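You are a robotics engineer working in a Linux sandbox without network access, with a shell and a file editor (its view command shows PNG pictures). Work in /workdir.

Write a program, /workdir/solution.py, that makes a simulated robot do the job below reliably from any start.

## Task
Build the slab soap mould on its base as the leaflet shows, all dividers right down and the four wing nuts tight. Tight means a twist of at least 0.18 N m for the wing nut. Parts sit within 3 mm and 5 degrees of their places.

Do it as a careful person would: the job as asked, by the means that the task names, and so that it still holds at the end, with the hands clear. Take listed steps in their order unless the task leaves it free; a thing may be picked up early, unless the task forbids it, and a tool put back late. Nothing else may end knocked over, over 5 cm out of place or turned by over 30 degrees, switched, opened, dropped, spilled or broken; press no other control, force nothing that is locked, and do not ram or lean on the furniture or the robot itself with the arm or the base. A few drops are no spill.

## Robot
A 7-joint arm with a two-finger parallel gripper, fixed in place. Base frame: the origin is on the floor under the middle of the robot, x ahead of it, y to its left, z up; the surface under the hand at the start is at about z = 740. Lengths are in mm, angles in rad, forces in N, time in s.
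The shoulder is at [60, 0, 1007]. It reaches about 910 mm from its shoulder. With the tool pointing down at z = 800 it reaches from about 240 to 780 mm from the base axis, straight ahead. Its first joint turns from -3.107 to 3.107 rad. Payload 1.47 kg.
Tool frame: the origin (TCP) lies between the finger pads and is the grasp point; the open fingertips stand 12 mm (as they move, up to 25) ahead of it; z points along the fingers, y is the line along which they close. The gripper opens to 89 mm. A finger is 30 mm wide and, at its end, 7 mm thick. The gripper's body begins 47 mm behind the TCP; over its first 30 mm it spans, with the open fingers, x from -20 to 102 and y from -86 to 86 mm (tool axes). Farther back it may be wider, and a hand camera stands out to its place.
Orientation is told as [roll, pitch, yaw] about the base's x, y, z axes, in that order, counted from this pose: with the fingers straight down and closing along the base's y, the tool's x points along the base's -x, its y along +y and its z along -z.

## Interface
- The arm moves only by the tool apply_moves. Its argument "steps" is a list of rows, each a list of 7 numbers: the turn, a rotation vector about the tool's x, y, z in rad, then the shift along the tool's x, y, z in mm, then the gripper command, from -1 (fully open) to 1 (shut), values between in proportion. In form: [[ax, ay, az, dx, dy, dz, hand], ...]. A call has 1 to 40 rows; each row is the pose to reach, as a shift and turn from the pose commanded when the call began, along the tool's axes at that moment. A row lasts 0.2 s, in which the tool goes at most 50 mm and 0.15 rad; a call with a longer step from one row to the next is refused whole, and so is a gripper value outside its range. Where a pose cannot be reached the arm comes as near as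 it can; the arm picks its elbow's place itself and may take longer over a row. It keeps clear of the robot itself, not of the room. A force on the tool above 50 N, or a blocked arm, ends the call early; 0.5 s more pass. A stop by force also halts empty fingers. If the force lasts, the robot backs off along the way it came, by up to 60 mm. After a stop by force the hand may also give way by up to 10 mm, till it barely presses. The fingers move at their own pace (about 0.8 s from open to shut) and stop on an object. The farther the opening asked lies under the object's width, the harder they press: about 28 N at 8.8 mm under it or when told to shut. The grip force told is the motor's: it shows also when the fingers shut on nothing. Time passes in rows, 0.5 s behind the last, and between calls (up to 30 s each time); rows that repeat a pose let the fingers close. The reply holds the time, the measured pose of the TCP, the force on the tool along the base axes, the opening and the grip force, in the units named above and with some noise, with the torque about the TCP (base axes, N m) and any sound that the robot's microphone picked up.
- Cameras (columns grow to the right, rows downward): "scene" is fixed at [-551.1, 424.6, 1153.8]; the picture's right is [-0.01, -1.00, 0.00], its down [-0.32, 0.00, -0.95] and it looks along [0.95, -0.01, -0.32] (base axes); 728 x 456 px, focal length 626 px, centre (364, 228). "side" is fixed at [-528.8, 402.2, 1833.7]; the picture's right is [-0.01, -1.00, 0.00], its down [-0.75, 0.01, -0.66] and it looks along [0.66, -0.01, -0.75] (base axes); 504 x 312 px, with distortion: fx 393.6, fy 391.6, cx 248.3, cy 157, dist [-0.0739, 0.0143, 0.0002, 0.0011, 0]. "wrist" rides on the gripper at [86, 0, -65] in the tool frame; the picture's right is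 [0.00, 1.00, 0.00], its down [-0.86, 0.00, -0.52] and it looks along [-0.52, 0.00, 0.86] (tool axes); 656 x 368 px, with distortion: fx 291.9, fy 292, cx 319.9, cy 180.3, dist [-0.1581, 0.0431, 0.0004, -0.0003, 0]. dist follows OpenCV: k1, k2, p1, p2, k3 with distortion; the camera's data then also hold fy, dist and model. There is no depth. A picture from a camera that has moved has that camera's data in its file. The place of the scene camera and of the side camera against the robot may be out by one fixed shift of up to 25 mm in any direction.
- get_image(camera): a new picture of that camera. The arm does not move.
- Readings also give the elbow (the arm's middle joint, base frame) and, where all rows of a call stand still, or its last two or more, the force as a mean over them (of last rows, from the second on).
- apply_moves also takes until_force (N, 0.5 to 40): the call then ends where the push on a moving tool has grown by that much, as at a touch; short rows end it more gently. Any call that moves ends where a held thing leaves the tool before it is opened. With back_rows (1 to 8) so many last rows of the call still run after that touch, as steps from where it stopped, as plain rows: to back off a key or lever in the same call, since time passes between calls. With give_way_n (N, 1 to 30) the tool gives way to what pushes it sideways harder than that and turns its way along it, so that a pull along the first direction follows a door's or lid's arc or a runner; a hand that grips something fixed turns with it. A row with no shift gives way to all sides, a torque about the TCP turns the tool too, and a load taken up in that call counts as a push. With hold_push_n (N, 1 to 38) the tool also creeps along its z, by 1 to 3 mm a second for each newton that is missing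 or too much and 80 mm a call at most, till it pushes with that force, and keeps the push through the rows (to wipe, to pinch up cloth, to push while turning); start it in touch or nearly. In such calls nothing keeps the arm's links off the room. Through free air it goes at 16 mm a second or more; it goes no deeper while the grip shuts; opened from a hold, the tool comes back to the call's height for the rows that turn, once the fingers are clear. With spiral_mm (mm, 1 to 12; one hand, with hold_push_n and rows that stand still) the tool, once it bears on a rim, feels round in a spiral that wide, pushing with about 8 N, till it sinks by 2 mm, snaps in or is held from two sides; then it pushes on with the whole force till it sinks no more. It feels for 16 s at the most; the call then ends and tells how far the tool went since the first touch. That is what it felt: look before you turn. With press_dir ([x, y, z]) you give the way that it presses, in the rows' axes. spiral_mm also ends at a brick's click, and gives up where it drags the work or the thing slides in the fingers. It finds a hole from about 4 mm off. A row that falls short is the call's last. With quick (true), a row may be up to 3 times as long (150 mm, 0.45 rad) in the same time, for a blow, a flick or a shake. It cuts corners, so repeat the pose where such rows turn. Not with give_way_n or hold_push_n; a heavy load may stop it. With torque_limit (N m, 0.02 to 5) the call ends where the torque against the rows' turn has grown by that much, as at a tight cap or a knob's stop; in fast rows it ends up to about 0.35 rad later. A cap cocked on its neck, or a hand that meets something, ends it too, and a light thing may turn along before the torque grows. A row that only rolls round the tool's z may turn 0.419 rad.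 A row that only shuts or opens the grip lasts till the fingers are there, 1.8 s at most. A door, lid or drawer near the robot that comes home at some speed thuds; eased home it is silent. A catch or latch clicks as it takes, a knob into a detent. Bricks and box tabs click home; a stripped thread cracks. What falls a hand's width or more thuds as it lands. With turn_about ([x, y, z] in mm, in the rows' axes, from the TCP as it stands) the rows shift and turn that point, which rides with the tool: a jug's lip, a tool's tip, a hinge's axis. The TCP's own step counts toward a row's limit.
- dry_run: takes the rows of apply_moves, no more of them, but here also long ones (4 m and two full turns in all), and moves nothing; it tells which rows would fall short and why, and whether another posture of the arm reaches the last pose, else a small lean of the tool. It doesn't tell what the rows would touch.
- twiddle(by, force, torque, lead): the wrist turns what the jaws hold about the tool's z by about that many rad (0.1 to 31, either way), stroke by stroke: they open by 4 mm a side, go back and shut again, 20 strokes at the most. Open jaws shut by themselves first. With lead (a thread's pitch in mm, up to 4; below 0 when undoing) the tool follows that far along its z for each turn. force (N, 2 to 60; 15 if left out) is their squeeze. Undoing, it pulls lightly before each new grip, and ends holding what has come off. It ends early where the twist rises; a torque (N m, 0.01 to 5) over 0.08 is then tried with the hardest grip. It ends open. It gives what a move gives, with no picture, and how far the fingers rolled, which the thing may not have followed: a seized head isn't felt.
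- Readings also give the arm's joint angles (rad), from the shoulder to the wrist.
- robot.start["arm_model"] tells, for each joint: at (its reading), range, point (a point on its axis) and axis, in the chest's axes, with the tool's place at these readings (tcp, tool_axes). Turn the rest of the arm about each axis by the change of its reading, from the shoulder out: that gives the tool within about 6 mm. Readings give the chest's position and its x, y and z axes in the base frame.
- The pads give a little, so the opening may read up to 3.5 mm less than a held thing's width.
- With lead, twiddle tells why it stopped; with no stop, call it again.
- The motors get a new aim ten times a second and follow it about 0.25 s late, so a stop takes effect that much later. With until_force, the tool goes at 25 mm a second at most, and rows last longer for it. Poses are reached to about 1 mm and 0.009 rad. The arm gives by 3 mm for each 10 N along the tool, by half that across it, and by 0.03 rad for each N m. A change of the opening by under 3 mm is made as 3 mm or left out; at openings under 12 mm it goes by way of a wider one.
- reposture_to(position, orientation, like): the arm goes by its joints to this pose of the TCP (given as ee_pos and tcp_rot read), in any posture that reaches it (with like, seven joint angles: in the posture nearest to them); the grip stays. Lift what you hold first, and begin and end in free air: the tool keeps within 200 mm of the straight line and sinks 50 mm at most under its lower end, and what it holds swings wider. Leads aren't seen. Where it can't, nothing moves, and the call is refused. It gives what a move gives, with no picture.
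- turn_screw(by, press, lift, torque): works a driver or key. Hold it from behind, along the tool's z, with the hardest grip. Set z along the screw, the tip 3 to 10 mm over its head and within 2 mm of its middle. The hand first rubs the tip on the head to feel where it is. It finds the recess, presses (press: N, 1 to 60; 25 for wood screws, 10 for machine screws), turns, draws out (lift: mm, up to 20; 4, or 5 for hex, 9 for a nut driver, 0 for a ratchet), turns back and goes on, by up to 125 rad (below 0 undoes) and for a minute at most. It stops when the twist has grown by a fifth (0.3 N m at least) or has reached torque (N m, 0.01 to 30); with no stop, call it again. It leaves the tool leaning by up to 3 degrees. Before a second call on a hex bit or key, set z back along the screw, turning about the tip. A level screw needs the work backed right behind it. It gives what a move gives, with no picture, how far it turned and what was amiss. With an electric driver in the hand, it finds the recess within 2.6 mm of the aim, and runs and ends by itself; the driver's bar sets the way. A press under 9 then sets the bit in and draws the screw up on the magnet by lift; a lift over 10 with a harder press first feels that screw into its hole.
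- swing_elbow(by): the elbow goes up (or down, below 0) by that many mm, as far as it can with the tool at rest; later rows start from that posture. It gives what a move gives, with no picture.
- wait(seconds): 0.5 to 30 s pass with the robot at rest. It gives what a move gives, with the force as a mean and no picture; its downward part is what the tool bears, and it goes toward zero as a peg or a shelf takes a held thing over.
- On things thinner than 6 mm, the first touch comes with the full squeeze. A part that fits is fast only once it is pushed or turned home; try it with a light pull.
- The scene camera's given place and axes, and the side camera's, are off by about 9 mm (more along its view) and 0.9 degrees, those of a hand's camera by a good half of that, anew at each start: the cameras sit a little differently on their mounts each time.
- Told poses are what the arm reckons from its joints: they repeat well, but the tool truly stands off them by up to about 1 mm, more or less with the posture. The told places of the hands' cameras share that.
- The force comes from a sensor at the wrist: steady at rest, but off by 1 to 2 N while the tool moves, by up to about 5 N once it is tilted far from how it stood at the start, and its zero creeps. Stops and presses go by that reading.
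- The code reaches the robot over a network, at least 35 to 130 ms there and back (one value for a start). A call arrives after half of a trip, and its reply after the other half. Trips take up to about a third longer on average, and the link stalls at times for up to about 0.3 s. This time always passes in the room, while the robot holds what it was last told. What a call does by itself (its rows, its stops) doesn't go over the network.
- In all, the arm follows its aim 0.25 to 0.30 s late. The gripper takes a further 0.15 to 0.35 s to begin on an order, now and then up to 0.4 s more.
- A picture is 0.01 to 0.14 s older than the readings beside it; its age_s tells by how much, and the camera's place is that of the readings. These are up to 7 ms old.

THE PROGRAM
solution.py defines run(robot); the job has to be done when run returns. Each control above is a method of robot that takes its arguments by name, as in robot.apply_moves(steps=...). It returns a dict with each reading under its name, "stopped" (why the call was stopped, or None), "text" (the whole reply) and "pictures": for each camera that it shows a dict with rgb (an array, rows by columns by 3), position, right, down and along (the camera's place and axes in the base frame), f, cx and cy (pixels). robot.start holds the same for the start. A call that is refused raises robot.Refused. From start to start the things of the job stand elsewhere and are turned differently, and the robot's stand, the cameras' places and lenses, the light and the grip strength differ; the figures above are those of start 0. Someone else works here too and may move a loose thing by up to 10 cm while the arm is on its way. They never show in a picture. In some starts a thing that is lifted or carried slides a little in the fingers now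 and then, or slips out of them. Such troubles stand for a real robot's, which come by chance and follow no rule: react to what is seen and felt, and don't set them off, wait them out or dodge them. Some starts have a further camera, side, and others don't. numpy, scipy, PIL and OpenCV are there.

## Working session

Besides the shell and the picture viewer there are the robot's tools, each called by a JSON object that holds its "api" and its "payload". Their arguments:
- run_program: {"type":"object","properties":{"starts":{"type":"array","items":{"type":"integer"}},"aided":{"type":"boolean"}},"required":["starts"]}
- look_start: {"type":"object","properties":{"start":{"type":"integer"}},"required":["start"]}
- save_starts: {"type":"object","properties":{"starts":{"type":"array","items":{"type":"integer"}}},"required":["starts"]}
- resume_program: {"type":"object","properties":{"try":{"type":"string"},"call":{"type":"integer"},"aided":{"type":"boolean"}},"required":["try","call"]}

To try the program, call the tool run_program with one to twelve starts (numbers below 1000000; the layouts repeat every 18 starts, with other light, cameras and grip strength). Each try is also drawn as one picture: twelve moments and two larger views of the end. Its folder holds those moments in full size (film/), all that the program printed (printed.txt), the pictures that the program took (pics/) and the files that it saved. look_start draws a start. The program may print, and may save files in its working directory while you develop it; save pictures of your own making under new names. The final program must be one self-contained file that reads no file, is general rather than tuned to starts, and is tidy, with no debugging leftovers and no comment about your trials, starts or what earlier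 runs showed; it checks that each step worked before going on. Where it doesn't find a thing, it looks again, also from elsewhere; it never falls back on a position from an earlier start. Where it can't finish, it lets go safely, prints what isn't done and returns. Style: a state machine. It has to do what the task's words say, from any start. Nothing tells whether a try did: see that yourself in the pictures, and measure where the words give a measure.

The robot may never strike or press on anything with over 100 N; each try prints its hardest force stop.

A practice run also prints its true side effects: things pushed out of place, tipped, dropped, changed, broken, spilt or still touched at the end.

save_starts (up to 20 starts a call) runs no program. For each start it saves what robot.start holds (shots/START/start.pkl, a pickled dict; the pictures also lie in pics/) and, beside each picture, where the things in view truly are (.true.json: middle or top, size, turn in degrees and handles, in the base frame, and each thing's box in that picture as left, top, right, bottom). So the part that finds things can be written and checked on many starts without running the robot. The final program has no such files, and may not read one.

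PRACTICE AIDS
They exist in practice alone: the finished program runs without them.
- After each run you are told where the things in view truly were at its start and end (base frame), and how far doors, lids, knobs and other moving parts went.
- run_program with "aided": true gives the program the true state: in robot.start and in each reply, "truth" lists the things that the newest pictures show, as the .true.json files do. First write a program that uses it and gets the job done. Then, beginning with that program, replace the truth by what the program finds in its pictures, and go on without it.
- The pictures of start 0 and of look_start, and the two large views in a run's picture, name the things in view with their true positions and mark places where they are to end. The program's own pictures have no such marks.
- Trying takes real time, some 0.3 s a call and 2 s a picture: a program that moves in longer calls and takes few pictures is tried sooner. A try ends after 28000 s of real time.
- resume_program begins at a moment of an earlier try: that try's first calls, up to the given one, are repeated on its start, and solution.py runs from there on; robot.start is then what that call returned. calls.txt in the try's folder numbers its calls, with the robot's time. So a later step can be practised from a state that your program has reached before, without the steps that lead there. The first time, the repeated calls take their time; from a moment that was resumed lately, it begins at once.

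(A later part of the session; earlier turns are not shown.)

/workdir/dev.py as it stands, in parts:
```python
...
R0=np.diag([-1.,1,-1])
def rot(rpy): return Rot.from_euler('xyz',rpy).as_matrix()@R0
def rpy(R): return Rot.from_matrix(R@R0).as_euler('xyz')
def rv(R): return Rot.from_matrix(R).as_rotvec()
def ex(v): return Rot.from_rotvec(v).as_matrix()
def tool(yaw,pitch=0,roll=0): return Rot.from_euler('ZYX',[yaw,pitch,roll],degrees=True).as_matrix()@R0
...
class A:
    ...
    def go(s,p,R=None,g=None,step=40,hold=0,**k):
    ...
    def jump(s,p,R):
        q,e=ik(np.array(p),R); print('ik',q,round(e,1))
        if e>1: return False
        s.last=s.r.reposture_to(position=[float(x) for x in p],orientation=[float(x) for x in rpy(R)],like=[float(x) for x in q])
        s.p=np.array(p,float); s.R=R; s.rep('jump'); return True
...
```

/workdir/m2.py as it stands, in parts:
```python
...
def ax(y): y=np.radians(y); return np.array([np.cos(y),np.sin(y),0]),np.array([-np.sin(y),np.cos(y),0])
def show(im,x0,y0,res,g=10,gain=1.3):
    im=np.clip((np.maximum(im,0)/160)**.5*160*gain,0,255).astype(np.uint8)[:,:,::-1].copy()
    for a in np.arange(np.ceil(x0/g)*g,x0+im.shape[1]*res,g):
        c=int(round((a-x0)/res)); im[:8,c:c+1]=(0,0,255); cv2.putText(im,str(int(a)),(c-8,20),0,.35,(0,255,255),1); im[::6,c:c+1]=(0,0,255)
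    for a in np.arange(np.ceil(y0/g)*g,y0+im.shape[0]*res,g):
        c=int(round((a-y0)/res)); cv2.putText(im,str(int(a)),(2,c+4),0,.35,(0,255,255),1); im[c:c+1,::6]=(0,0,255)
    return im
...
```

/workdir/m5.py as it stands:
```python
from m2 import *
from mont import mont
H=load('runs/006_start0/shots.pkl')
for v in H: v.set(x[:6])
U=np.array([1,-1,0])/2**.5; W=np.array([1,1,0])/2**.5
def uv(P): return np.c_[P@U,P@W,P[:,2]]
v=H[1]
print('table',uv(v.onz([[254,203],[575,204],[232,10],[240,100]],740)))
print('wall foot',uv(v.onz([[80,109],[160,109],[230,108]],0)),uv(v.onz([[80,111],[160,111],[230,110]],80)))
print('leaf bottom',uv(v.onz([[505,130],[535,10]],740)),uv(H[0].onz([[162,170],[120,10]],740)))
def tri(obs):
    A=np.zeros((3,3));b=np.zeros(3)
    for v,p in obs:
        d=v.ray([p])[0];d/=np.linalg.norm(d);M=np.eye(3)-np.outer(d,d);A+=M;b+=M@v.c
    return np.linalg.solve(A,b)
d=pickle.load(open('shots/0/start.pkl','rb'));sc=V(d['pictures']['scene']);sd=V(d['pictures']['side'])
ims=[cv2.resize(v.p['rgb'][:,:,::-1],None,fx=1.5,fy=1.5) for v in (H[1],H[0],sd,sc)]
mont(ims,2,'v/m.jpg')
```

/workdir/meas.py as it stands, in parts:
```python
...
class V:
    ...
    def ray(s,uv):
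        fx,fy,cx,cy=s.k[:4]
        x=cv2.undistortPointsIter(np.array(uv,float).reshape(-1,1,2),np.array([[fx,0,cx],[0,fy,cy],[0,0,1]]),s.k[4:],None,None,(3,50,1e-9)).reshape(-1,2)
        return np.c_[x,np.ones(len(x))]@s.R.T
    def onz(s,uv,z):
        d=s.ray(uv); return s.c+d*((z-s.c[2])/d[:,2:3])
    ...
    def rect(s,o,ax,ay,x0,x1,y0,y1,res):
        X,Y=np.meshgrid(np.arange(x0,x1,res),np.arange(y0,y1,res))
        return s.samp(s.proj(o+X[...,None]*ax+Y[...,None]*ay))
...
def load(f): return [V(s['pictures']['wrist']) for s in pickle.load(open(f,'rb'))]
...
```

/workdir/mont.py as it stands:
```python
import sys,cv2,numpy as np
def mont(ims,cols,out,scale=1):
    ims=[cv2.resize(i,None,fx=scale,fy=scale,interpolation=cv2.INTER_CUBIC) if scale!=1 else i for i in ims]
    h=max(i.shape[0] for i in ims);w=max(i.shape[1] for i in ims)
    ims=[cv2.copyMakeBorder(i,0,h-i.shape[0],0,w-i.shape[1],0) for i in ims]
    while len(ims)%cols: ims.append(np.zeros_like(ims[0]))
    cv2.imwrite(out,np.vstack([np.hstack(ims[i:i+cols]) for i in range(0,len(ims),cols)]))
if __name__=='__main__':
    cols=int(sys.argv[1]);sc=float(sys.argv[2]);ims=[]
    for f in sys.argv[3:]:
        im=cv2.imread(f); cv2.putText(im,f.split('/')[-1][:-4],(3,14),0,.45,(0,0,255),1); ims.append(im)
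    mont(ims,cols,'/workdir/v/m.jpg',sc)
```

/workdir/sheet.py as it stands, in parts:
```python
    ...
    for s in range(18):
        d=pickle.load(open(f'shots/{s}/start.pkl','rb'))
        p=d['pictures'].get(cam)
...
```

View /workdir/v/m.jpg

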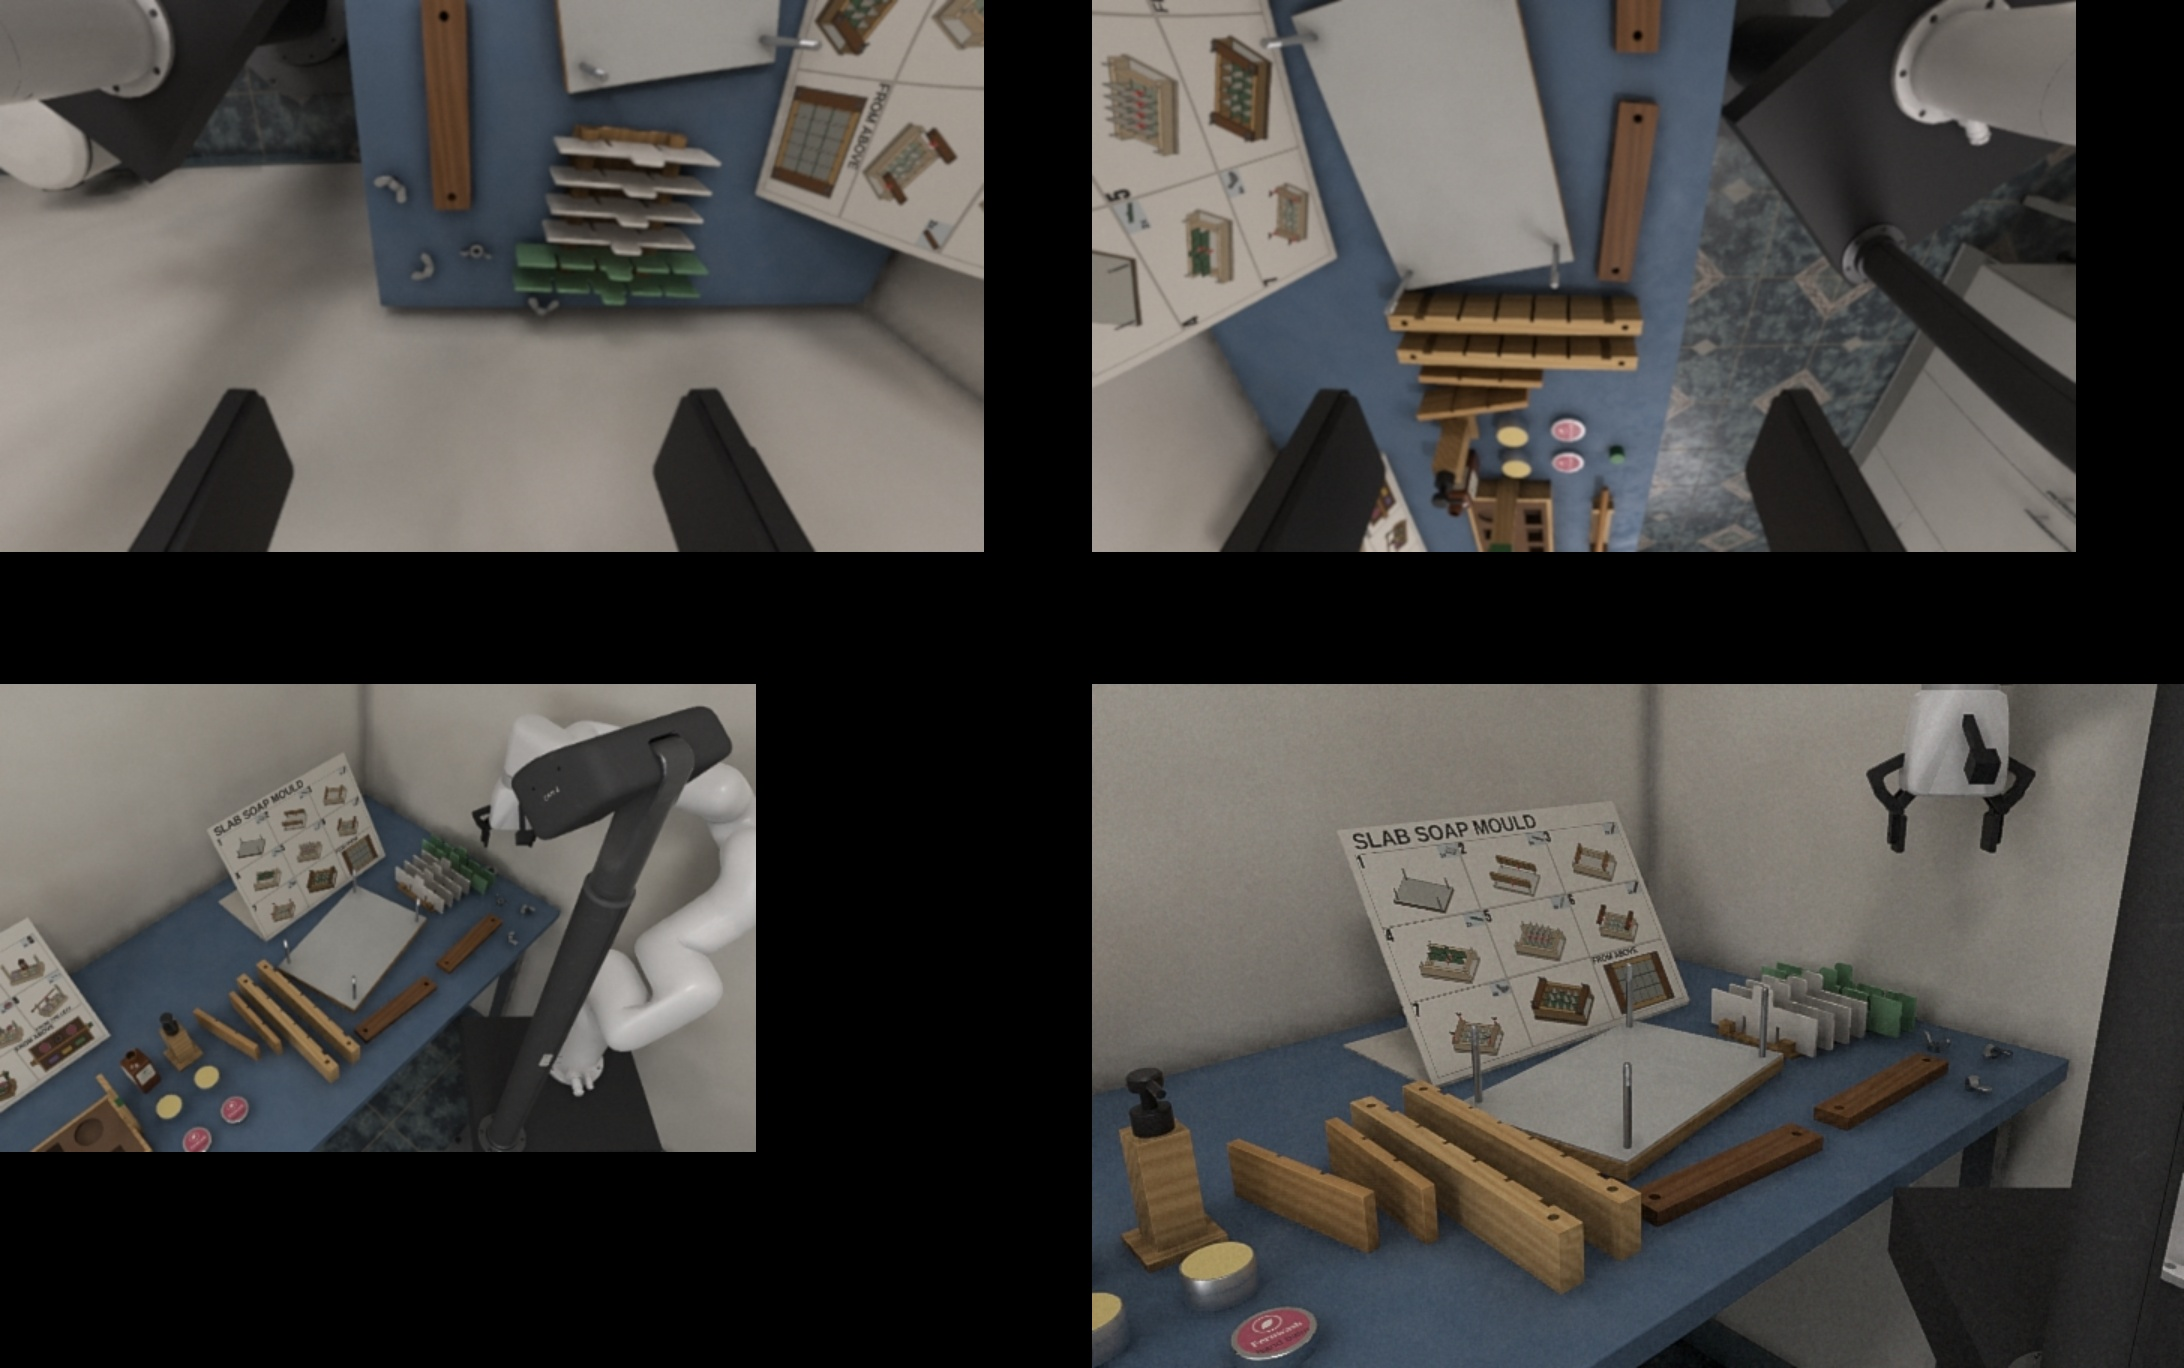

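```bash
cd /workdir; cat >> m5.py <<'E'
def onu(v,p,u):
    d=v.ray(p); return uv(v.c+d*((u-v.c@U)/(d@U))[:,None])
print(onu(H[0],[[162,171],[80,213],[0,257]],-201)); print(onu(H[1],[[504,129],[580,157],[655,185]],222))
print(onu(sc,[[164,97],[228,264]],-201),onu(sc,[[348,79],[397,211]],222))
print(uv(sc.onz([[650,251],[490,199],[0,272]],740)),uv(sc.onz([[12,372],[70,365],[45,388],[0,370]],740)))
print('disp',onu(sc,[[36,257],[45,380]],-500))
for s in (5,10,13,6,4,12):
    d=pickle.load(open(f'shots/{s}/start.pkl','rb'))
    print(s,d['joint angles'],d['ee_pos'])
E
python3 m5.py | tail -n +11
cat > m6.py <<'E'
from m2 import *
from mont import mont
out=[]
for s in range(18):
    d=pickle.load(open(f'shots/{s}/start.pkl','rb')); v=V(d['pictures']['side'])
    a,b=ax(-90 if s in(5,10) else -45)
    im=v.rect(np.array([0,0,740.]),a,-b,-900,600,-1100,0,3.5)
    im=show(im,-900,-1100,3.5,200,1.5); cv2.putText(im,str(s),(40,50),0,.7,(0,0,255),2)
    c=np.array([60,0,0]); cv2.circle(im,(int((c@a+900)/3.5),int((-c@b+1100)/3.5)),200,(0,255,0),1)
    out.append(im)
mont(out,5,'v/m.jpg')
E
python3 m6.py
```

```text
 [ 25.841 739.123 740.   ]] [[-200.936  737.642  740.   ]
 [  73.765  739.153  740.   ]]
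[[-201.     735.9    743.7  ]
 [-201.     815.845  875.614]
 [-201.     861.398  970.682]]
[[222.    748.238 735.22 ]
 [222.    819.518 842.759]
 [222.    860.522 923.618]]
[[-201.     830.081 1033.87 ]
 [-201.     683.182  794.274]] [[ 222.     853.228 1031.847]
 [ 222.     713.458  779.631]]
[[ 459.993  295.528  740.   ]
 [ 547.095  704.991  740.   ]
 [-420.921 1046.145  740.   ]] [[-514.122  689.067  740.   ]
 [-457.657  654.932  740.   ]
 [-498.774  623.753  740.   ]
 [-522.957  704.569  740.   ]]
disp [[-500.     566.187  921.104]
 [-500.     613.402  755.953]]
5 [-1.756, -0.754, 1.051, 2.009, 0.637, 1.569, 2.29] [449.0, -114.0, 1053.6]
10 [1.517, -0.737, -1.063, 2.147, -0.632, 1.442, -2.456] [452.8, 53.0, 1011.4]
13 [1.232, -0.67, -0.684, 2.196, -0.405, 1.503, -2.45] [386.5, 93.3, 1063.2]
6 [0.63, 0.04, 0.079, 1.906, -0.003, 1.197, -2.431] [430.1, 316.3, 997.1]
4 [1.471, 1.089, -2.098, 2.028, 0.897, 1.768, 2.382] [463.1, 9.2, 1033.3]
12 [0.803, -0.229, -0.152, 1.995, -0.035, 1.374, -2.48] [393.2, 243.3, 1065.9]
```

View /workdir/v/m.jpg

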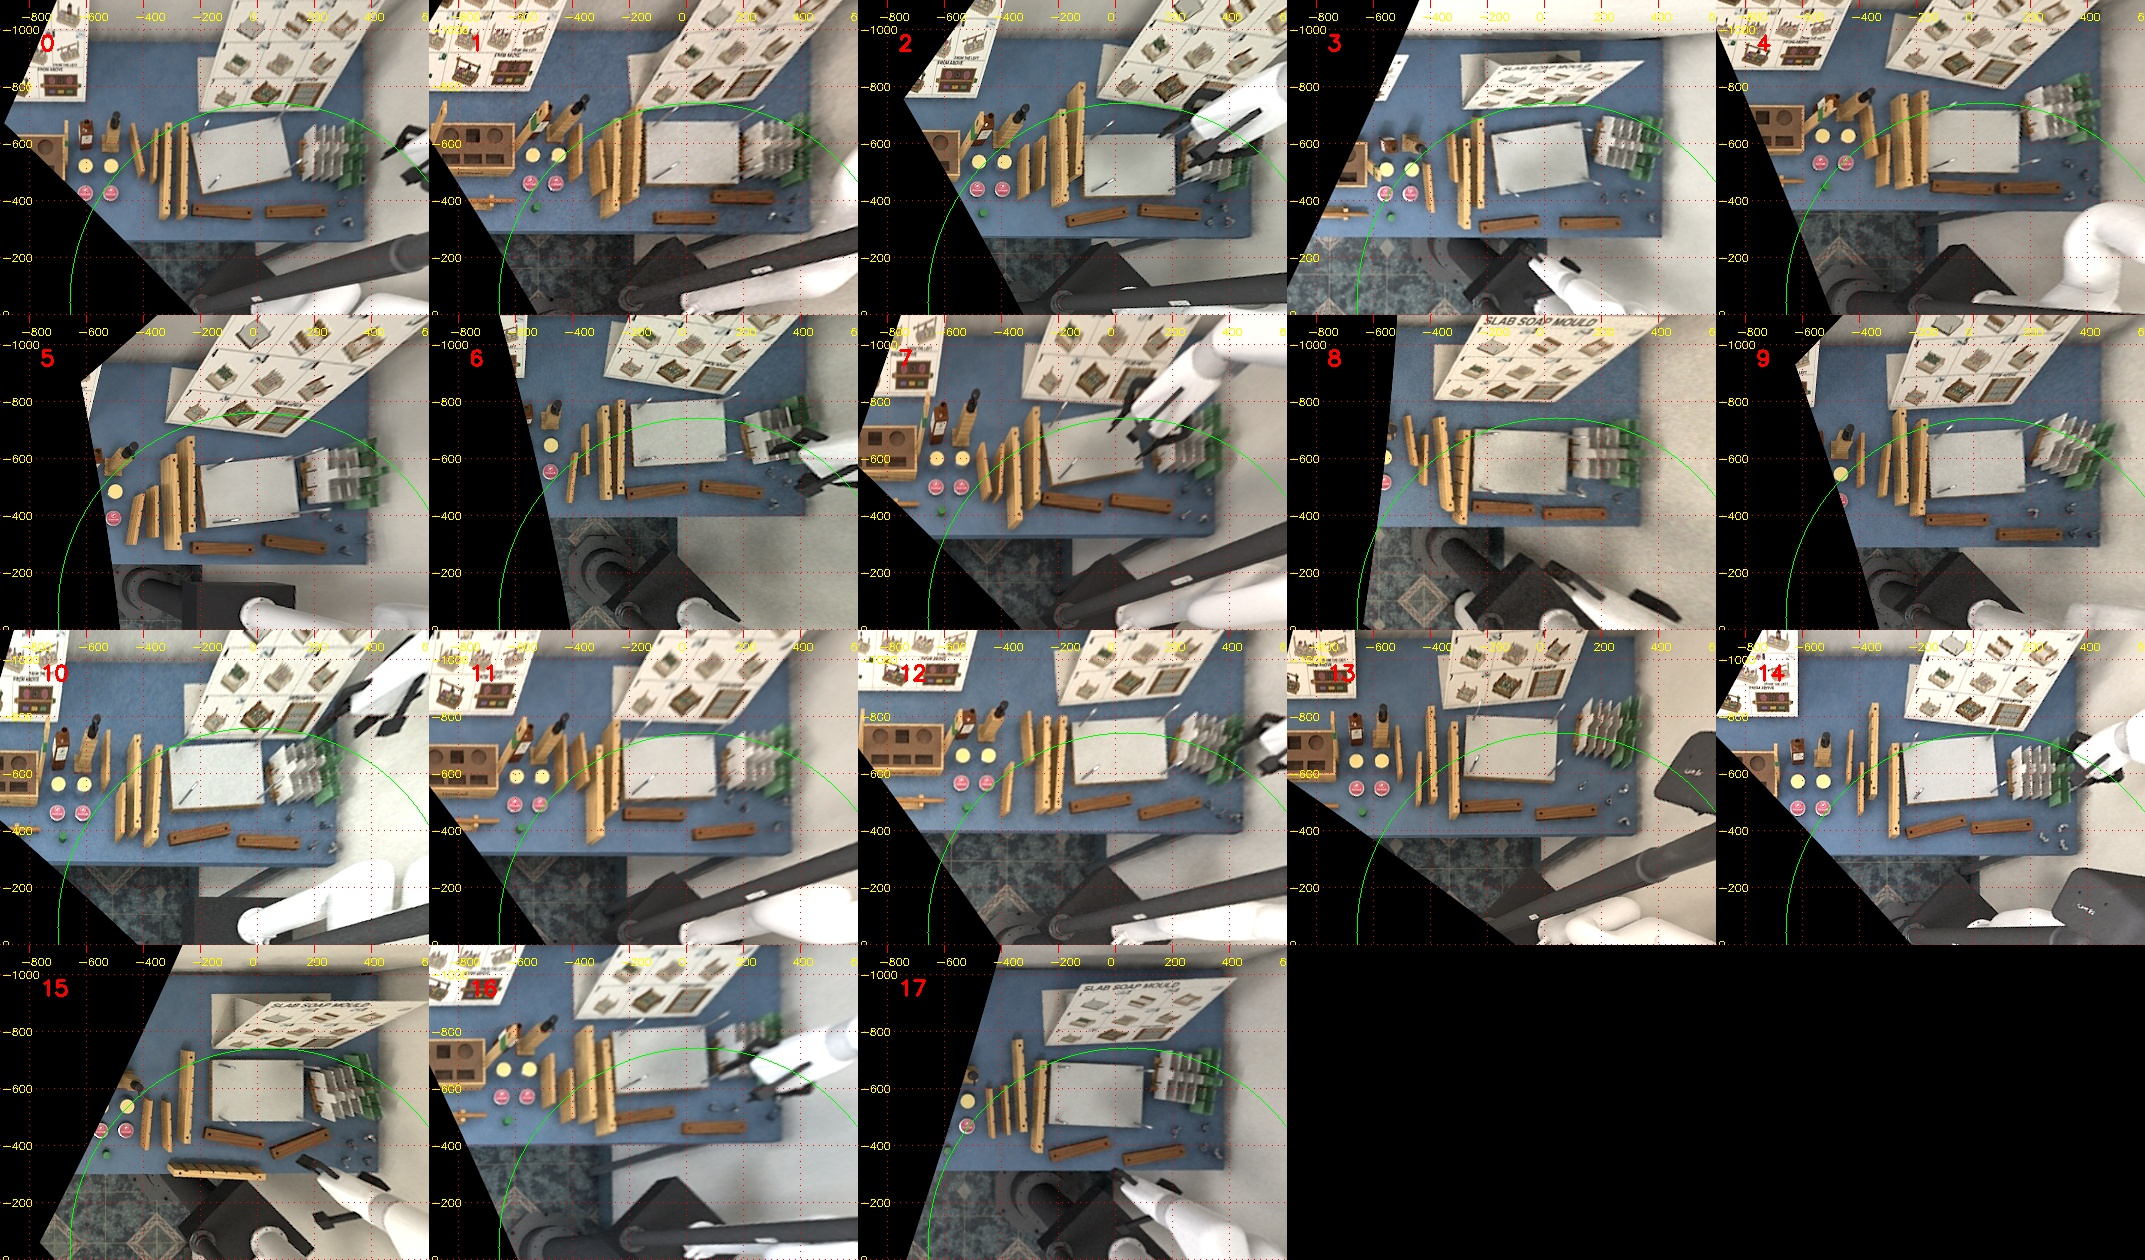

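```bash
cd /workdir
cat > solution.py <<'E'
import sys; sys.path.insert(0,'/workdir')
from dev import *
def run(robot):
    a=A(robot)
    a.rep=lambda t:None
    def err(p,R): l=a.last; return np.array(l['ee_pos'])-p, rv(rot(l['tcp_rot'])@R.T)
    def say(t,p,R): e,r=err(p,R); print(t,np.round(e,1),np.round(r*1000),a.last['ft_force'],a.last['torque'],a.last['time_s'],a.last['stopped'])
    for p,y in [([361,449,900],135),([380,430,880],225)]:
        p=np.array(p,float);R=tool(y)
        a.go([a.p[0],a.p[1],1000]); a.jump([p[0],p[1],1000],R); a.go(p,R,g=1); say('arrive',p,R)
        for k in range(5):
            e,r=err(p,R); a.go(a.p-e,ex(-r)@a.R); say(' fix',p,R)
        for dz in (1,1,2,2,5,5,10,10,20):
            p=p-[0,0,dz]; a.go(a.p-[0,0,dz]); say(f' down{dz}',p,R)
        for dx in (.2,.2,.2,.5,.5,-.2,-.2,-.5,1,-1):
            p=p+[dx,0,0]; a.go(a.p+[dx,0,0]); say(f' dx{dx}',p,R)
    for step in (10,1,.4):
        p0=np.array([380,430,795.]); a.go(p0,R,hold=3); say('pre',p0,R)
        a.go(p0-[0,0,14],step=step,until_force=3); say(f'touch{step}',p0,R)
        a.go(a.p,hold=3); say('held',p0,R); print(a.last['text'])
E
```

```text
(no output)
```

{"api": "run_program", "payload": {"starts": [0], "aided": true}}

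```text
start 0: the program ran to its end; ended at 72 s after 63 calls; force stops 0; side effects: slab base is still touched; picture: runs/007_start0/film.png
truly, at the start (base frame, mm): mould base middle [361.0, 449.0, 791.0], turned -33.0 degrees; side board middle [170.0, 551.0, 765.0], turned -136.0 degrees; end board middle [138.0, 655.0, 765.0], turned -137.0 degrees; clamp bar middle [183.0, 356.0, 747.0], turned -139.0 degrees; side board middle [129.0, 591.0, 765.0], turned -137.0 degrees; end board middle [110.0, 711.0, 765.0], turned -123.0 degrees; clamp bar middle [366.0, 175.0, 747.0], turned 46.0 degrees; long divider middle [609.0, 194.0, 779.0], turned 42.0 degrees; long divider middle [631.0, 170.0, 779.0], turned 42.0 degrees; cross divider middle [523.0, 289.0, 779.0], turned 42.0 degrees; cross divider middle [545.0, 265.0, 779.0], turned 42.0 degrees; cross divider middle [566.0, 241.0, 779.0], turned 42.0 degrees; cross divider middle [588.0, 217.0, 779.0], turned 42.0 degrees; wing nut middle [378.0, 73.0, 748.0], turned 5.0 degrees; wing nut middle [472.0, 20.0, 748.0], turned -73.0 degrees; wing nut middle [500.0, 82.0, 750.0], turned 37.0 degrees
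truly, at the end (base frame, mm): mould base middle [361.0, 449.0, 791.0], turned -33.0 degrees; side board middle [170.0, 551.0, 765.0], turned -136.0 degrees; end board middle [138.0, 655.0, 765.0], turned -137.0 degrees; clamp bar middle [183.0, 356.0, 747.0], turned -139.0 degrees; side board middle [129.0, 591.0, 765.0], turned -137.0 degrees; end board middle [110.0, 711.0, 765.0], turned -123.0 degrees; clamp bar middle [366.0, 175.0, 747.0], turned 46.0 degrees; long divider middle [609.0, 194.0, 779.0], turned 42.0 degrees; long divider middle [631.0, 170.0, 779.0], turned 42.0 degrees; cross divider middle [523.0, 289.0, 779.0], turned 42.0 degrees; cross divider middle [545.0, 265.0, 779.0], turned 42.0 degrees; cross divider middle [566.0, 241.0, 779.0], turned 42.0 degrees; cross divider middle [588.0, 217.0, 779.0], turned 42.0 degrees; wing nut middle [378.0, 73.0, 748.0], turned 5.0 degrees; wing nut middle [472.0, 20.0, 748.0], turned -73.0 degrees; wing nut middle [500.0, 82.0, 750.0], turned 37.0 degrees
0.162]
elbow: [170.9, 142.0, 1244.1]
joints allow a turn about the tool's z of: [3.491, -3.84]
chest position: [0.2, 0.1, 1006.9]
chest axes: [[1.0, 0.0, 0.0], [0.0, 1.0, 0.0], [0.0, 0.0, 1.0]]
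stopped in row 12: the force on the tool changed by as much as was asked; the commanded pose now lies on the row's line, as far along as the tool got
touch1 [ 0.6 -0.3 -8.9] [ 0.  3. -5.] [0.1, 0.0, 0.6] [0.01, 0.02, 0.0] 61.9 stopped in row 12: the force on the tool changed by as much as was asked; the commanded pose now lies on the row's line, as far along as the tool got
held [ 0.6 -0.3 -8.9] [ 0.  3. -5.] [0.1, 0.0, 0.5] [0.0, 0.03, -0.01] 63.3 None
time_s: 63.3
ee_pos: [380.6, 429.7, 786.1]
tcp_rot: [-0.002, -0.002, -2.361]
ft_force: [0.1, 0.0, 0.5]
mean force: [0.06, -0.05, 0.62]
torque: [0.0, 0.03, -0.01]
grip_width: 0.0
grip_force: 23.3
joint angles: [0.899, 0.471, 0.031, 1.967, -0.021, 0.705, 0.162]
elbow: [170.9, 142.0, 1244.1]
joints allow a turn about the tool's z of: [3.491, -3.84]
chest position: [0.2, 0.1, 1006.9]
chest axes: [[1.0, 0.0, 0.0], [0.0, 1.0, 0.0], [0.0, 0.0, 1.0]]
pre [-0.6  0.8 -0.4] [ 0. -7.  3.] [0.0, 0.0, 0.0] [0.0, 0.0, -0.02] 64.8 None
time_s: 70.5
ee_pos: [379.6, 430.5, 786.4]
tcp_rot: [0.005, 0.004, -2.353]
ft_force: [-0.3, 0.0, 0.6]
torque: [-0.02, -0.03, 0.0]
grip_width: 0.0
grip_force: 22.3
joint angles: [0.904, 0.469, 0.031, 1.972, -0.031, 0.698, 0.166]
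elbow: [170.0, 142.0, 1245.1]
joints allow a turn about the tool's z of: [3.491, -3.84]
chest position: [0.2, 0.1, 1006.9]
chest axes: [[1.0, 0.0, 0.0], [0.0, 1.0, 0.0], [0.0, 0.0, 1.0]]
stopped in row 26: the force on the tool changed by as much as was asked; the commanded pose now lies on the row's line, as far along as the tool got
touch0.4 [-0.4  0.5 -8.6] [-1. -6.  3.] [-0.3, 0.0, 0.6] [-0.02, -0.03, 0.0] 70.5 stopped in row 26: the force on the tool changed by as much as was asked; the commanded pose now lies on the row's line, as far along as the tool got
held [-0.3  0.6 -8.6] [ 0. -7.  3.] [0.0, 0.0, 0.4] [0.0, 0.01, 0.01] 71.9 None
time_s: 71.9
ee_pos: [379.7, 430.6, 786.4]
tcp_rot: [0.005, 0.005, -2.353]
ft_force: [0.0, 0.0, 0.4]
mean force: [-0.15, -0.06, 0.39]
torque: [0.0, 0.01, 0.01]
grip_width: 0.0
grip_force: 22.9
joint angles: [0.904, 0.469, 0.031, 1.972, -0.031, 0.696, 0.166]
elbow: [170.0, 142.0, 1245.1]
joints allow a turn about the tool's z of: [3.491, -3.84]
chest position: [0.2, 0.1, 1006.9]
chest axes: [[1.0, 0.0, 0.0], [0.0, 1.0, 0.0], [0.0, 0.0, 1.0]]
```

```bash
cd /workdir; grep -v -E '^(chest|elbow|joint|grip_|tcp_rot|torque|time_s)' runs/007_start0/printed.txt | head -90
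```

```text
ik [ 0.98   0.22  -0.     1.673  0.     1.249  1.766] 0.0
arrive [0.4 0.2 1.5] [ 4. -4.  4.] [0.0, -0.5, 0.9] [0.07, -0.01, -0.01] 7.5 None
 fix [-0.2 -0.2 -1.7] [-2.  8. -5.] [0.0, -0.2, 0.1] [0.03, 0.01, 0.0] 8.3 None
 fix [-0.4 -0.5  0.7] [-3. -3.  4.] [0.0, 0.0, 0.1] [0.01, 0.0, 0.0] 9.1 None
 fix [ 0.7  0.9 -0.5] [-3. -3. -5.] [-0.1, 0.1, -0.1] [-0.02, -0.01, 0.0] 9.9 None
 fix [-0.4 -0.2  0.3] [ 7. -3.  3.] [-0.1, 0.0, -0.1] [0.0, -0.02, 0.0] 10.7 None
 fix [-0.3 -0.1 -0.1] [-3.  7.  3.] [-0.1, -0.1, 0.3] [0.0, -0.01, 0.0] 11.5 None
 down1 [ 0.   0.1 -0.4] [-3.  7.  3.] [-0.1, 0.1, 0.0] [-0.01, -0.02, 0.0] 12.3 None
 down1 [-0.1  0.1 -0.8] [-3.  7.  3.] [-0.1, 0.0, 0.1] [0.0, -0.02, 0.0] 13.1 None
 down2 [-0.1  0.   0. ] [-3.  7.  3.] [-0.3, -0.2, 0.1] [0.04, -0.05, 0.01] 13.9 None
 down2 [-0.2  0.1 -0.4] [-3.  7.  3.] [0.0, -0.2, 0.1] [0.03, 0.0, 0.0] 14.8 None
 down5 [-0.3  0.  -0.8] [-3.  7.  3.] [0.0, 0.1, 0.4] [-0.01, -0.01, -0.01] 15.6 None
 down5 [-0.4 -0.1 -0.3] [-3.  7.  3.] [0.2, -0.3, -0.2] [0.04, 0.02, 0.0] 16.4 None
 down10 [-0.1  0.   0.1] [-1.  6.  4.] [0.1, 0.1, -0.1] [0.0, 0.0, 0.01] 17.2 None
 down10 [-0.4  0.   0.5] [-1.  6.  4.] [-0.3, -0.1, 0.0] [0.03, -0.04, -0.01] 18.0 None
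 down20 [ 0.1 -0.1  0.1] [-1.  6.  4.] [0.0, 0.2, 0.5] [-0.02, 0.0, 0.01] 18.8 None
 dx0.2 [-0.6 -0.2 -0.3] [-3.  7.  4.] [0.2, 0.0, 0.3] [0.01, 0.03, 0.0] 19.6 None
 dx0.2 [-0.8 -0.2 -0.2] [-3.  7.  4.] [0.1, 0.1, 0.2] [-0.01, 0.02, 0.0] 20.4 None
 dx0.2 [ 0.2 -0.5 -0.5] [-3.  7.  4.] [0.0, -0.1, 0.1] [0.02, 0.01, -0.01] 21.2 None
 dx0.5 [-0.4 -0.5 -0.5] [-3.  7.  4.] [-0.2, -0.2, 0.2] [0.03, -0.03, 0.0] 22.0 None
 dx0.5 [ 0.1 -0.4 -0.3] [-3.  7.  4.] [-0.1, 0.0, 0.0] [0.0, -0.02, -0.01] 22.8 None
 dx-0.2 [ 0.2 -0.3 -0.3] [-3.  7.  4.] [-0.2, -0.1, 0.0] [0.02, -0.04, -0.01] 23.6 None
 dx-0.2 [ 0.4 -0.3 -0.3] [-3.  7.  4.] [-0.2, -0.1, -0.1] [0.02, -0.03, -0.01] 24.4 None
 dx-0.5 [ 0.  -0.4 -0.4] [-3.  7.  6.] [-0.1, 0.0, 0.1] [0.02, -0.03, -0.01] 25.2 None
 dx1 [ 0.1 -0.5 -0.3] [-2.  8.  4.] [0.0, -0.3, 0.2] [0.05, -0.01, -0.02] 26.1 None
 dx-1 [-0.3 -0.3 -0.4] [-2.  8.  4.] [-0.2, -0.4, 0.2] [0.07, -0.04, 0.0] 26.9 None
ik [ 0.931  0.204 -0.     1.694  0.     1.244  0.146] 0.0
arrive [0.4 0.1 0.2] [-1.  4. -5.] [0.0, -0.3, 0.5] [0.06, 0.01, -0.01] 32.4 None
 fix [-0.2 -0.3 -0.4] [-2. -5.  3.] [0.0, -0.1, 0.2] [0.02, 0.0, 0.0] 33.2 None
 fix [-0.2  0.3 -0.1] [6. 4. 3.] [-0.5, -0.6, 0.1] [0.11, -0.07, 0.0] 34.0 None
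 fix [ 0.2 -0.1 -0.1] [-3. -4.  3.] [-0.3, -0.3, 0.1] [0.04, -0.05, 0.0] 34.9 None
 fix [-0.3 -0.1  0.1] [-1.  4. -6.] [0.0, 0.0, 0.2] [0.0, 0.01, -0.02] 36.4 None
 fix [ 0.5 -0.1  0.2] [-2. -5.  3.] [-0.2, 0.0, -0.2] [-0.01, -0.03, 0.0] 38.0 None
 down1 [ 0.4 -0.3  0. ] [-2. -5.  3.] [0.0, -0.2, 0.1] [0.03, 0.0, -0.01] 38.8 None
 down1 [ 0.3 -0.2 -0.2] [-2. -5.  3.] [-0.1, -0.4, 0.4] [0.07, -0.01, 0.0] 39.6 None
 down2 [ 0.5 -0.3  0.6] [-2. -5.  3.] [-0.2, -0.2, 0.0] [0.02, -0.03, 0.0] 40.4 None
 down2 [0.6 0.5 0.1] [-2. -5.  5.] [-0.3, -0.3, 0.3] [0.03, -0.04, -0.01] 41.2 None
 down5 [0.6 0.4 0.1] [-2. -5.  3.] [-0.2, -0.1, 0.2] [0.01, -0.02, 0.0] 42.0 None
 down5 [0.4 0.4 0. ] [-2. -5.  3.] [-0.1, -0.3, 0.3] [0.04, -0.01, -0.01] 42.9 None
 down10 [0.1 0.2 0.2] [-2. -5.  3.] [0.2, -0.1, 0.1] [0.06, 0.01, -0.01] 43.7 None
 down10 [0.3 0.3 0.1] [-2. -5.  3.] [0.0, -0.3, 0.1] [0.05, 0.0, -0.01] 44.5 None
 down20 [0.6 0.1 0.7] [-2. -5.  3.] [-0.2, -0.4, 0.5] [0.07, -0.03, 0.0] 45.3 None
 dx0.2 [0.  0.  0.6] [-2. -5.  3.] [-0.2, -0.2, 0.0] [0.04, -0.04, -0.02] 46.1 None
 dx0.2 [-0.2  0.   0.5] [-2. -5.  3.] [0.0, -0.1, 0.2] [0.02, 0.0, -0.01] 46.9 None
 dx0.2 [0.6 0.  0.4] [-2. -5.  3.] [-0.2, -0.3, 0.1] [0.05, -0.02, -0.01] 47.7 None
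 dx0.5 [-0.1  0.1  0.4] [-2. -5.  3.] [-0.3, -0.4, 0.0] [0.06, -0.04, -0.01] 48.5 None
 dx0.5 [ 0.6 -0.1  0.6] [-2. -5.  3.] [-0.1, -0.1, 0.2] [0.03, -0.02, -0.01] 49.4 None
 dx-0.2 [0.6 0.  0.6] [-2. -5.  3.] [-0.3, -0.1, 0.3] [0.02, -0.03, -0.01] 50.2 None
 dx-0.2 [0.9 0.  0.6] [-2. -5.  3.] [0.1, -0.2, -0.1] [0.03, 0.01, -0.01] 51.0 None
 dx-0.5 [0.3 0.1 0.6] [-2. -5.  5.] [0.1, 0.0, -0.1] [0.01, 0.01, -0.01] 51.8 None
 dx1 [0.4 0.  0.4] [-2. -5.  3.] [-0.1, 0.0, -0.1] [0.01, -0.01, -0.01] 52.7 None
 dx-1 [0.1 0.  0.6] [-2. -5.  3.] [0.0, 0.0, -0.1] [0.02, 0.01, -0.01] 53.5 None
pre [ 0.   0.1 -0.2] [-0.  3.  3.] [0.1, 0.0, 0.2] [-0.01, 0.03, -0.01] 54.9 None
ee_pos: [379.9, 429.9, 786.3]
ft_force: [-0.1, -0.1, 1.0]
stopped in row 2: the force on the tool changed by as much as was asked; the commanded pose now lies on the row's line, as far along as the tool got
touch10 [-0.1 -0.1 -8.7] [-0.  3.  3.] [-0.1, -0.1, 1.0] [0.0, -0.01, 0.0] 56.2 stopped in row 2: the force on the tool changed by as much as was asked; the commanded pose now lies on the row's line, as far along as the tool got
held [ 0.   0.1 -8.7] [-0.  3.  3.] [-0.3, -0.1, 0.4] [0.0, -0.05, -0.01] 57.6 None
ee_pos: [380.0, 430.1, 786.3]
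ft_force: [-0.3, -0.1, 0.4]
mean force: [-0.18, -0.16, 0.49]
pre [-0.2 -0.2 -0.3] [ 0.  3. -5.] [0.0, -0.2, -0.1] [0.03, 0.0, -0.01] 59.0 None
ee_pos: [380.6, 429.7, 786.1]
ft_force: [0.1, 0.0, 0.6]
stopped in row 12: the force on the tool changed by as much as was asked; the commanded pose now lies on the row's line, as far along as the tool got
touch1 [ 0.6 -0.3 -8.9] [ 0.  3. -5.] [0.1, 0.0, 0.6] [0.01, 0.02, 0.0] 61.9 stopped in row 12: the force on the tool changed by as much as was asked; the commanded pose now lies on the row's line, as far along as the tool got
held [ 0.6 -0.3 -8.9] [ 0.  3. -5.] [0.1, 0.0, 0.5] [0.0, 0.03, -0.01] 63.3 None
ee_pos: [380.6, 429.7, 786.1]
ft_force: [0.1, 0.0, 0.5]
mean force: [0.06, -0.05, 0.62]
pre [-0.6  0.8 -0.4] [ 0. -7.  3.] [0.0, 0.0, 0.0] [0.0, 0.0, -0.02] 64.8 None
ee_pos: [379.6, 430.5, 786.4]
ft_force: [-0.3, 0.0, 0.6]
stopped in row 26: the force on the tool changed by as much as was asked; the commanded pose now lies on the row's line, as far along as the tool got
touch0.4 [-0.4  0.5 -8.6] [-1. -6.  3.] [-0.3, 0.0, 0.6] [-0.02, -0.03, 0.0] 70.5 stopped in row 26: the force on the tool changed by as much as was asked; the commanded pose now lies on the row's line, as far along as the tool got
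held [-0.3  0.6 -8.6] [ 0. -7.  3.] [0.0, 0.0, 0.4] [0.0, 0.01, 0.01] 71.9 None
ee_pos: [379.7, 430.6, 786.4]
ft_force: [0.0, 0.0, 0.4]
mean force: [-0.15, -0.06, 0.39]
```

```bash
cd /workdir; cat > solution.py <<'E'
import sys; sys.path.insert(0,'/workdir')
from dev import *
def run(robot):
    a=A(robot)
    a.rep=lambda t:None
    L=[]
    def rec(t): l=a.last; L.append((t,a.p.copy(),a.R.copy(),np.array(l['ee_pos']),rot(l['tcp_rot']),l['joint angles']))
    p=np.array([361,449,900.]);R=tool(120)
    a.go([a.p[0],a.p[1],1000]); a.jump([p[0],p[1],1000],R); a.go(p,R,g=1,hold=3)
    sw=np.r_[np.arange(0,16),np.arange(14,-1,-1)]
    for i in range(3):
        for k in sw: a.go(p+np.eye(3)[i]*k*.2,R); rec(f'p{i}')
    for i in range(3):
        for k in sw: a.go(p,ex(np.eye(3)[i]*k*.0015)@R); rec(f'r{i}')
    rng=np.random.default_rng(0)
    for k in range(150):
        a.go(p+rng.uniform(-3,3,3),ex(rng.uniform(-.03,.03,3))@R); rec('rand')
    pickle.dump(L,open('L.pkl','wb'))
E
```

```text
(no output)
```

{"api": "run_program", "payload": {"starts": [0], "aided": true}}

```text
start 0: the program ran to its end; ended at 285 s after 339 calls; force stops 0; side effects: none; picture: runs/008_start0/film.png
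truly, at the start (base frame, mm): mould base middle [361.0, 449.0, 791.0], turned -33.0 degrees; side board middle [170.0, 551.0, 765.0], turned -136.0 degrees; end board middle [138.0, 655.0, 765.0], turned -137.0 degrees; clamp bar middle [183.0, 356.0, 747.0], turned -139.0 degrees; side board middle [129.0, 591.0, 765.0], turned -137.0 degrees; end board middle [110.0, 711.0, 765.0], turned -123.0 degrees; clamp bar middle [366.0, 175.0, 747.0], turned 46.0 degrees; long divider middle [609.0, 194.0, 779.0], turned 42.0 degrees; long divider middle [631.0, 170.0, 779.0], turned 42.0 degrees; cross divider middle [523.0, 289.0, 779.0], turned 42.0 degrees; cross divider middle [545.0, 265.0, 779.0], turned 42.0 degrees; cross divider middle [566.0, 241.0, 779.0], turned 42.0 degrees; cross divider middle [588.0, 217.0, 779.0], turned 42.0 degrees; wing nut middle [378.0, 73.0, 748.0], turned 5.0 degrees; wing nut middle [472.0, 20.0, 748.0], turned -73.0 degrees; wing nut middle [500.0, 82.0, 750.0], turned 37.0 degrees
truly, at the end (base frame, mm): mould base middle [361.0, 449.0, 791.0], turned -33.0 degrees; side board middle [170.0, 551.0, 765.0], turned -136.0 degrees; end board middle [138.0, 655.0, 765.0], turned -137.0 degrees; clamp bar middle [183.0, 356.0, 747.0], turned -139.0 degrees; side board middle [129.0, 591.0, 765.0], turned -137.0 degrees; end board middle [110.0, 711.0, 765.0], turned -123.0 degrees; clamp bar middle [366.0, 175.0, 747.0], turned 46.0 degrees; long divider middle [609.0, 194.0, 779.0], turned 42.0 degrees; long divider middle [631.0, 170.0, 779.0], turned 42.0 degrees; cross divider middle [523.0, 289.0, 779.0], turned 42.0 degrees; cross divider middle [545.0, 265.0, 779.0], turned 42.0 degrees; cross divider middle [566.0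, 241.0, 779.0], turned 42.0 degrees; cross divider middle [588.0, 217.0, 779.0], turned 42.0 degrees; wing nut middle [378.0, 73.0, 748.0], turned 5.0 degrees; wing nut middle [472.0, 20.0, 748.0], turned -73.0 degrees; wing nut middle [500.0, 82.0, 750.0], turned 37.0 degrees
ik [ 0.98   0.22  -0.     1.673  0.     1.249  2.027] 0.0
```

```bash
cd /workdir; cat > q1.py <<'E'
from dev import *
L=pickle.load(open('runs/008_start0/L.pkl','rb'))
p=np.array([361,449,900.]);R=tool(120)
np.set_printoptions(linewidth=250)
for t in ['p0','p1','p2','r0','r1','r2']:
    M=[l for l in L if l[0]==t]; print(t)
    E=np.array([np.r_[l[3]-p,rv(l[4]@R.T)*1000] for l in M])
    for i in range(6):
        if np.ptp(E[:,i])>(.5 if i<3 else 3): print('  ',i,' '.join(f'{e:.1f}' if i<3 else f'{e:.0f}' for e in E[:,i]))
    if t in('p0','r2'):
        for j in range(7): print('   q',j,' '.join(f'{(l[5][j]-M[0][5][j])*1000:.0f}' for l in M))
M=[l for l in L if l[0]=='rand']
E=np.array([np.r_[l[3]-l[1],rv(l[4]@l[2].T)*1000] for l in M]); print(E.mean(0),E.std(0))
def best(x,lo,hi):
    s=np.linspace(lo,hi,600); z=np.exp(2j*np.pi*x[None]/s[:,None]).mean(1); i=abs(z).argmax(); return round(s[i],4),round(abs(z[i]),2),round(np.angle(z[i])/2/np.pi,2)
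for nm,X,lo,hi in [('pos',np.array([l[3] for l in M]),.6,1.6),('postool',np.array([R.T@l[3] for l in M]),.6,1.6),('rpy',np.array([rpy(l[4]) for l in M]),.005,.013),('rv',np.array([rv(l[4]@R0) for l in M]),.005,.013),('rvfull',np.array([rv(l[4]) for l in M]),.005,.013),('rvloc',np.array([rv(l[4]@R.T) for l in M]),.005,.013),('rvtool',np.array([rv(R.T@l[4]) for l in M]),.005,.013),('q',np.array([l[5] for l in M]),.0012,.013)]:
    print(nm,[best(X[:,i],lo,hi) for i in range(X.shape[1])])
E
python3 q1.py | sed 's/np.float64//g'
```

```text
p0
   0 -0.1 -0.1 -0.1 1.0 1.0 1.0 1.0 1.0 1.9 1.8 1.7 1.7 2.7 2.7 2.7 2.7 2.6 2.6 2.6 2.7 2.7 1.7 1.9 1.9 1.8 0.9 1.0 1.0 1.0 1.0 -0.4
   1 -0.6 -0.6 -0.6 0.5 0.6 0.6 0.6 0.6 0.3 0.7 0.7 0.7 0.6 0.7 0.7 0.7 0.7 0.7 0.7 0.6 0.7 0.6 0.6 0.6 0.6 0.6 0.6 0.6 0.6 0.6 0.5
   2 0.4 0.4 0.4 0.4 0.4 0.4 0.4 0.4 -0.4 0.3 0.2 0.2 0.3 0.3 0.3 0.3 0.3 0.3 0.3 0.3 0.3 0.3 0.2 0.2 0.2 0.3 0.3 0.2 0.3 0.3 0.3
   q 0 0 0 0 0 0 0 0 0 -2 -2 -2 -2 -2 -2 -2 -2 -2 -2 -2 -2 -2 -2 -2 -2 -2 0 0 0 0 0 0
   q 1 0 -2 -2 3 3 3 3 3 7 5 5 5 7 7 7 7 7 7 7 7 7 5 5 5 5 3 3 3 3 3 1
   q 2 0 0 0 0 0 0 0 0 -2 -2 -2 -2 -2 -2 -2 -2 -2 -2 -2 -2 -2 0 0 0 0 0 0 0 0 0 0
   q 3 0 0 0 -7 -6 -6 -6 -6 -7 -7 -7 -7 -11 -11 -11 -11 -11 -11 -11 -11 -11 -7 -7 -7 -7 -6 -6 -6 -6 -6 -2
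   q 4 0 0 0 0 0 0 0 0 0 0 0 0 0 0 0 0 0 0 0 0 0 0 0 0 0 0 0 0 0 0 0
   q 5 0 0 0 2 2 2 2 2 2 2 2 2 2 2 2 2 2 2 2 2 2 2 2 2 2 0 0 0 0 0 0
   q 6 0 0 0 0 0 0 0 0 -1 -1 -1 -1 -3 -3 -3 -3 -3 -3 -3 -3 -3 -1 -1 -1 -1 0 0 0 0 0 2
p1
   1 0.5 0.4 0.5 0.4 0.4 1.4 1.3 1.3 1.3 1.3 2.5 2.4 2.4 2.4 3.5 3.5 3.5 3.5 2.4 2.5 2.5 2.5 1.6 1.5 1.5 1.5 1.5 0.3 0.4 0.4 0.4
p2
   2 0.5 0.5 0.5 0.5 0.5 1.4 1.3 1.3 1.3 1.3 2.4 2.3 2.3 2.3 2.3 3.4 3.3 2.1 2.2 2.2 2.2 2.2 1.3 1.4 1.4 1.4 1.4 0.3 0.4 0.4 0.4
r0
   3 3 3 3 3 3 3 10 11 10 10 10 10 19 19 19 19 19 19 19 19 12 11 12 12 11 11 12 2 3 3 3
r1
   4 1 1 1 1 1 1 10 10 10 10 10 10 20 20 20 20 20 20 20 20 20 10 10 10 10 10 10 2 2 2 2
r2
   5 -0 -0 -0 -0 9 9 9 9 9 18 18 18 18 18 18 27 27 27 16 18 18 18 18 7 9 9 9 9 9 -1 1
   q 0 0 0 0 0 0 0 0 0 0 -2 -2 -2 -2 -2 -2 -4 -4 -4 -2 -2 -2 -2 -2 -2 0 -2 -2 -2 -2 0 0
   q 1 0 0 0 0 0 0 0 0 0 0 0 0 0 0 0 0 0 0 0 0 0 0 0 0 0 0 0 0 0 0 0
   q 2 0 0 0 0 1 0 1 1 1 1 1 1 1 1 1 3 3 3 1 1 1 1 1 1 1 1 1 1 1 0 0
   q 3 0 0 0 0 0 0 0 0 0 0 0 0 0 0 0 0 0 0 0 0 0 0 0 0 0 0 0 0 0 0 0
   q 4 0 0 0 0 0 0 0 0 0 0 0 0 0 0 0 0 0 0 0 0 0 0 0 0 0 0 0 0 0 0 0
   q 5 0 0 1 0 1 1 1 1 1 1 1 1 1 1 1 1 1 1 1 1 1 1 1 1 1 1 1 1 1 1 1
   q 6 0 0 0 0 -9 -9 -9 -9 -9 -17 -17 -17 -17 -17 -17 -26 -26 -26 -17 -17 -17 -17 -17 -9 -9 -9 -9 -9 -9 0 0
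[ 0.034 -0.175  0.021  0.779 -0.752 -0.099] [0.348 0.327 0.428 2.395 2.385 2.285]
pos [((1.6), (0.12), (0.22)), ((1.3362), (0.14), (-0.42)), ((1.0674), (0.11), (0.4))]
postool [((1.2244), (0.1), (-0.04)), ((0.6), (0.11), (0.04)), ((1.0674), (0.11), (-0.4))]
rpy [((0.0069), (0.23), (0.32)), ((0.01), (0.15), (0.28)), ((0.0082), (0.17), (-0.28))]
rv [((0.0071), (0.16), (-0.33)), ((0.0056), (0.18), (0.06)), ((0.0082), (0.17), (-0.29))]
rvfull [((0.0073), (0.11), (-0.27)), ((0.006), (0.17), (0.27)), ((0.0061), (0.18), (0.41))]
rvloc [((0.0054), (0.15), (-0.08)), ((0.0091), (0.15), (-0.14)), ((0.0082), (0.17), (0.31))]
rvtool [((0.0069), (0.23), (-0.32)), ((0.0055), (0.15), (0.26)), ((0.0082), (0.17), (-0.31))]
q [((0.0023), (0.59), (0.38)), ((0.0023), (0.57), (-0.04)), ((0.0023), (0.56), (-0.0)), ((0.0023), (0.57), (-0.31)), ((0.0023), (0.5), (-0.0)), ((0.0018), (0.57), (-0.04)), ((0.0018), (0.54), (-0.12))]
```

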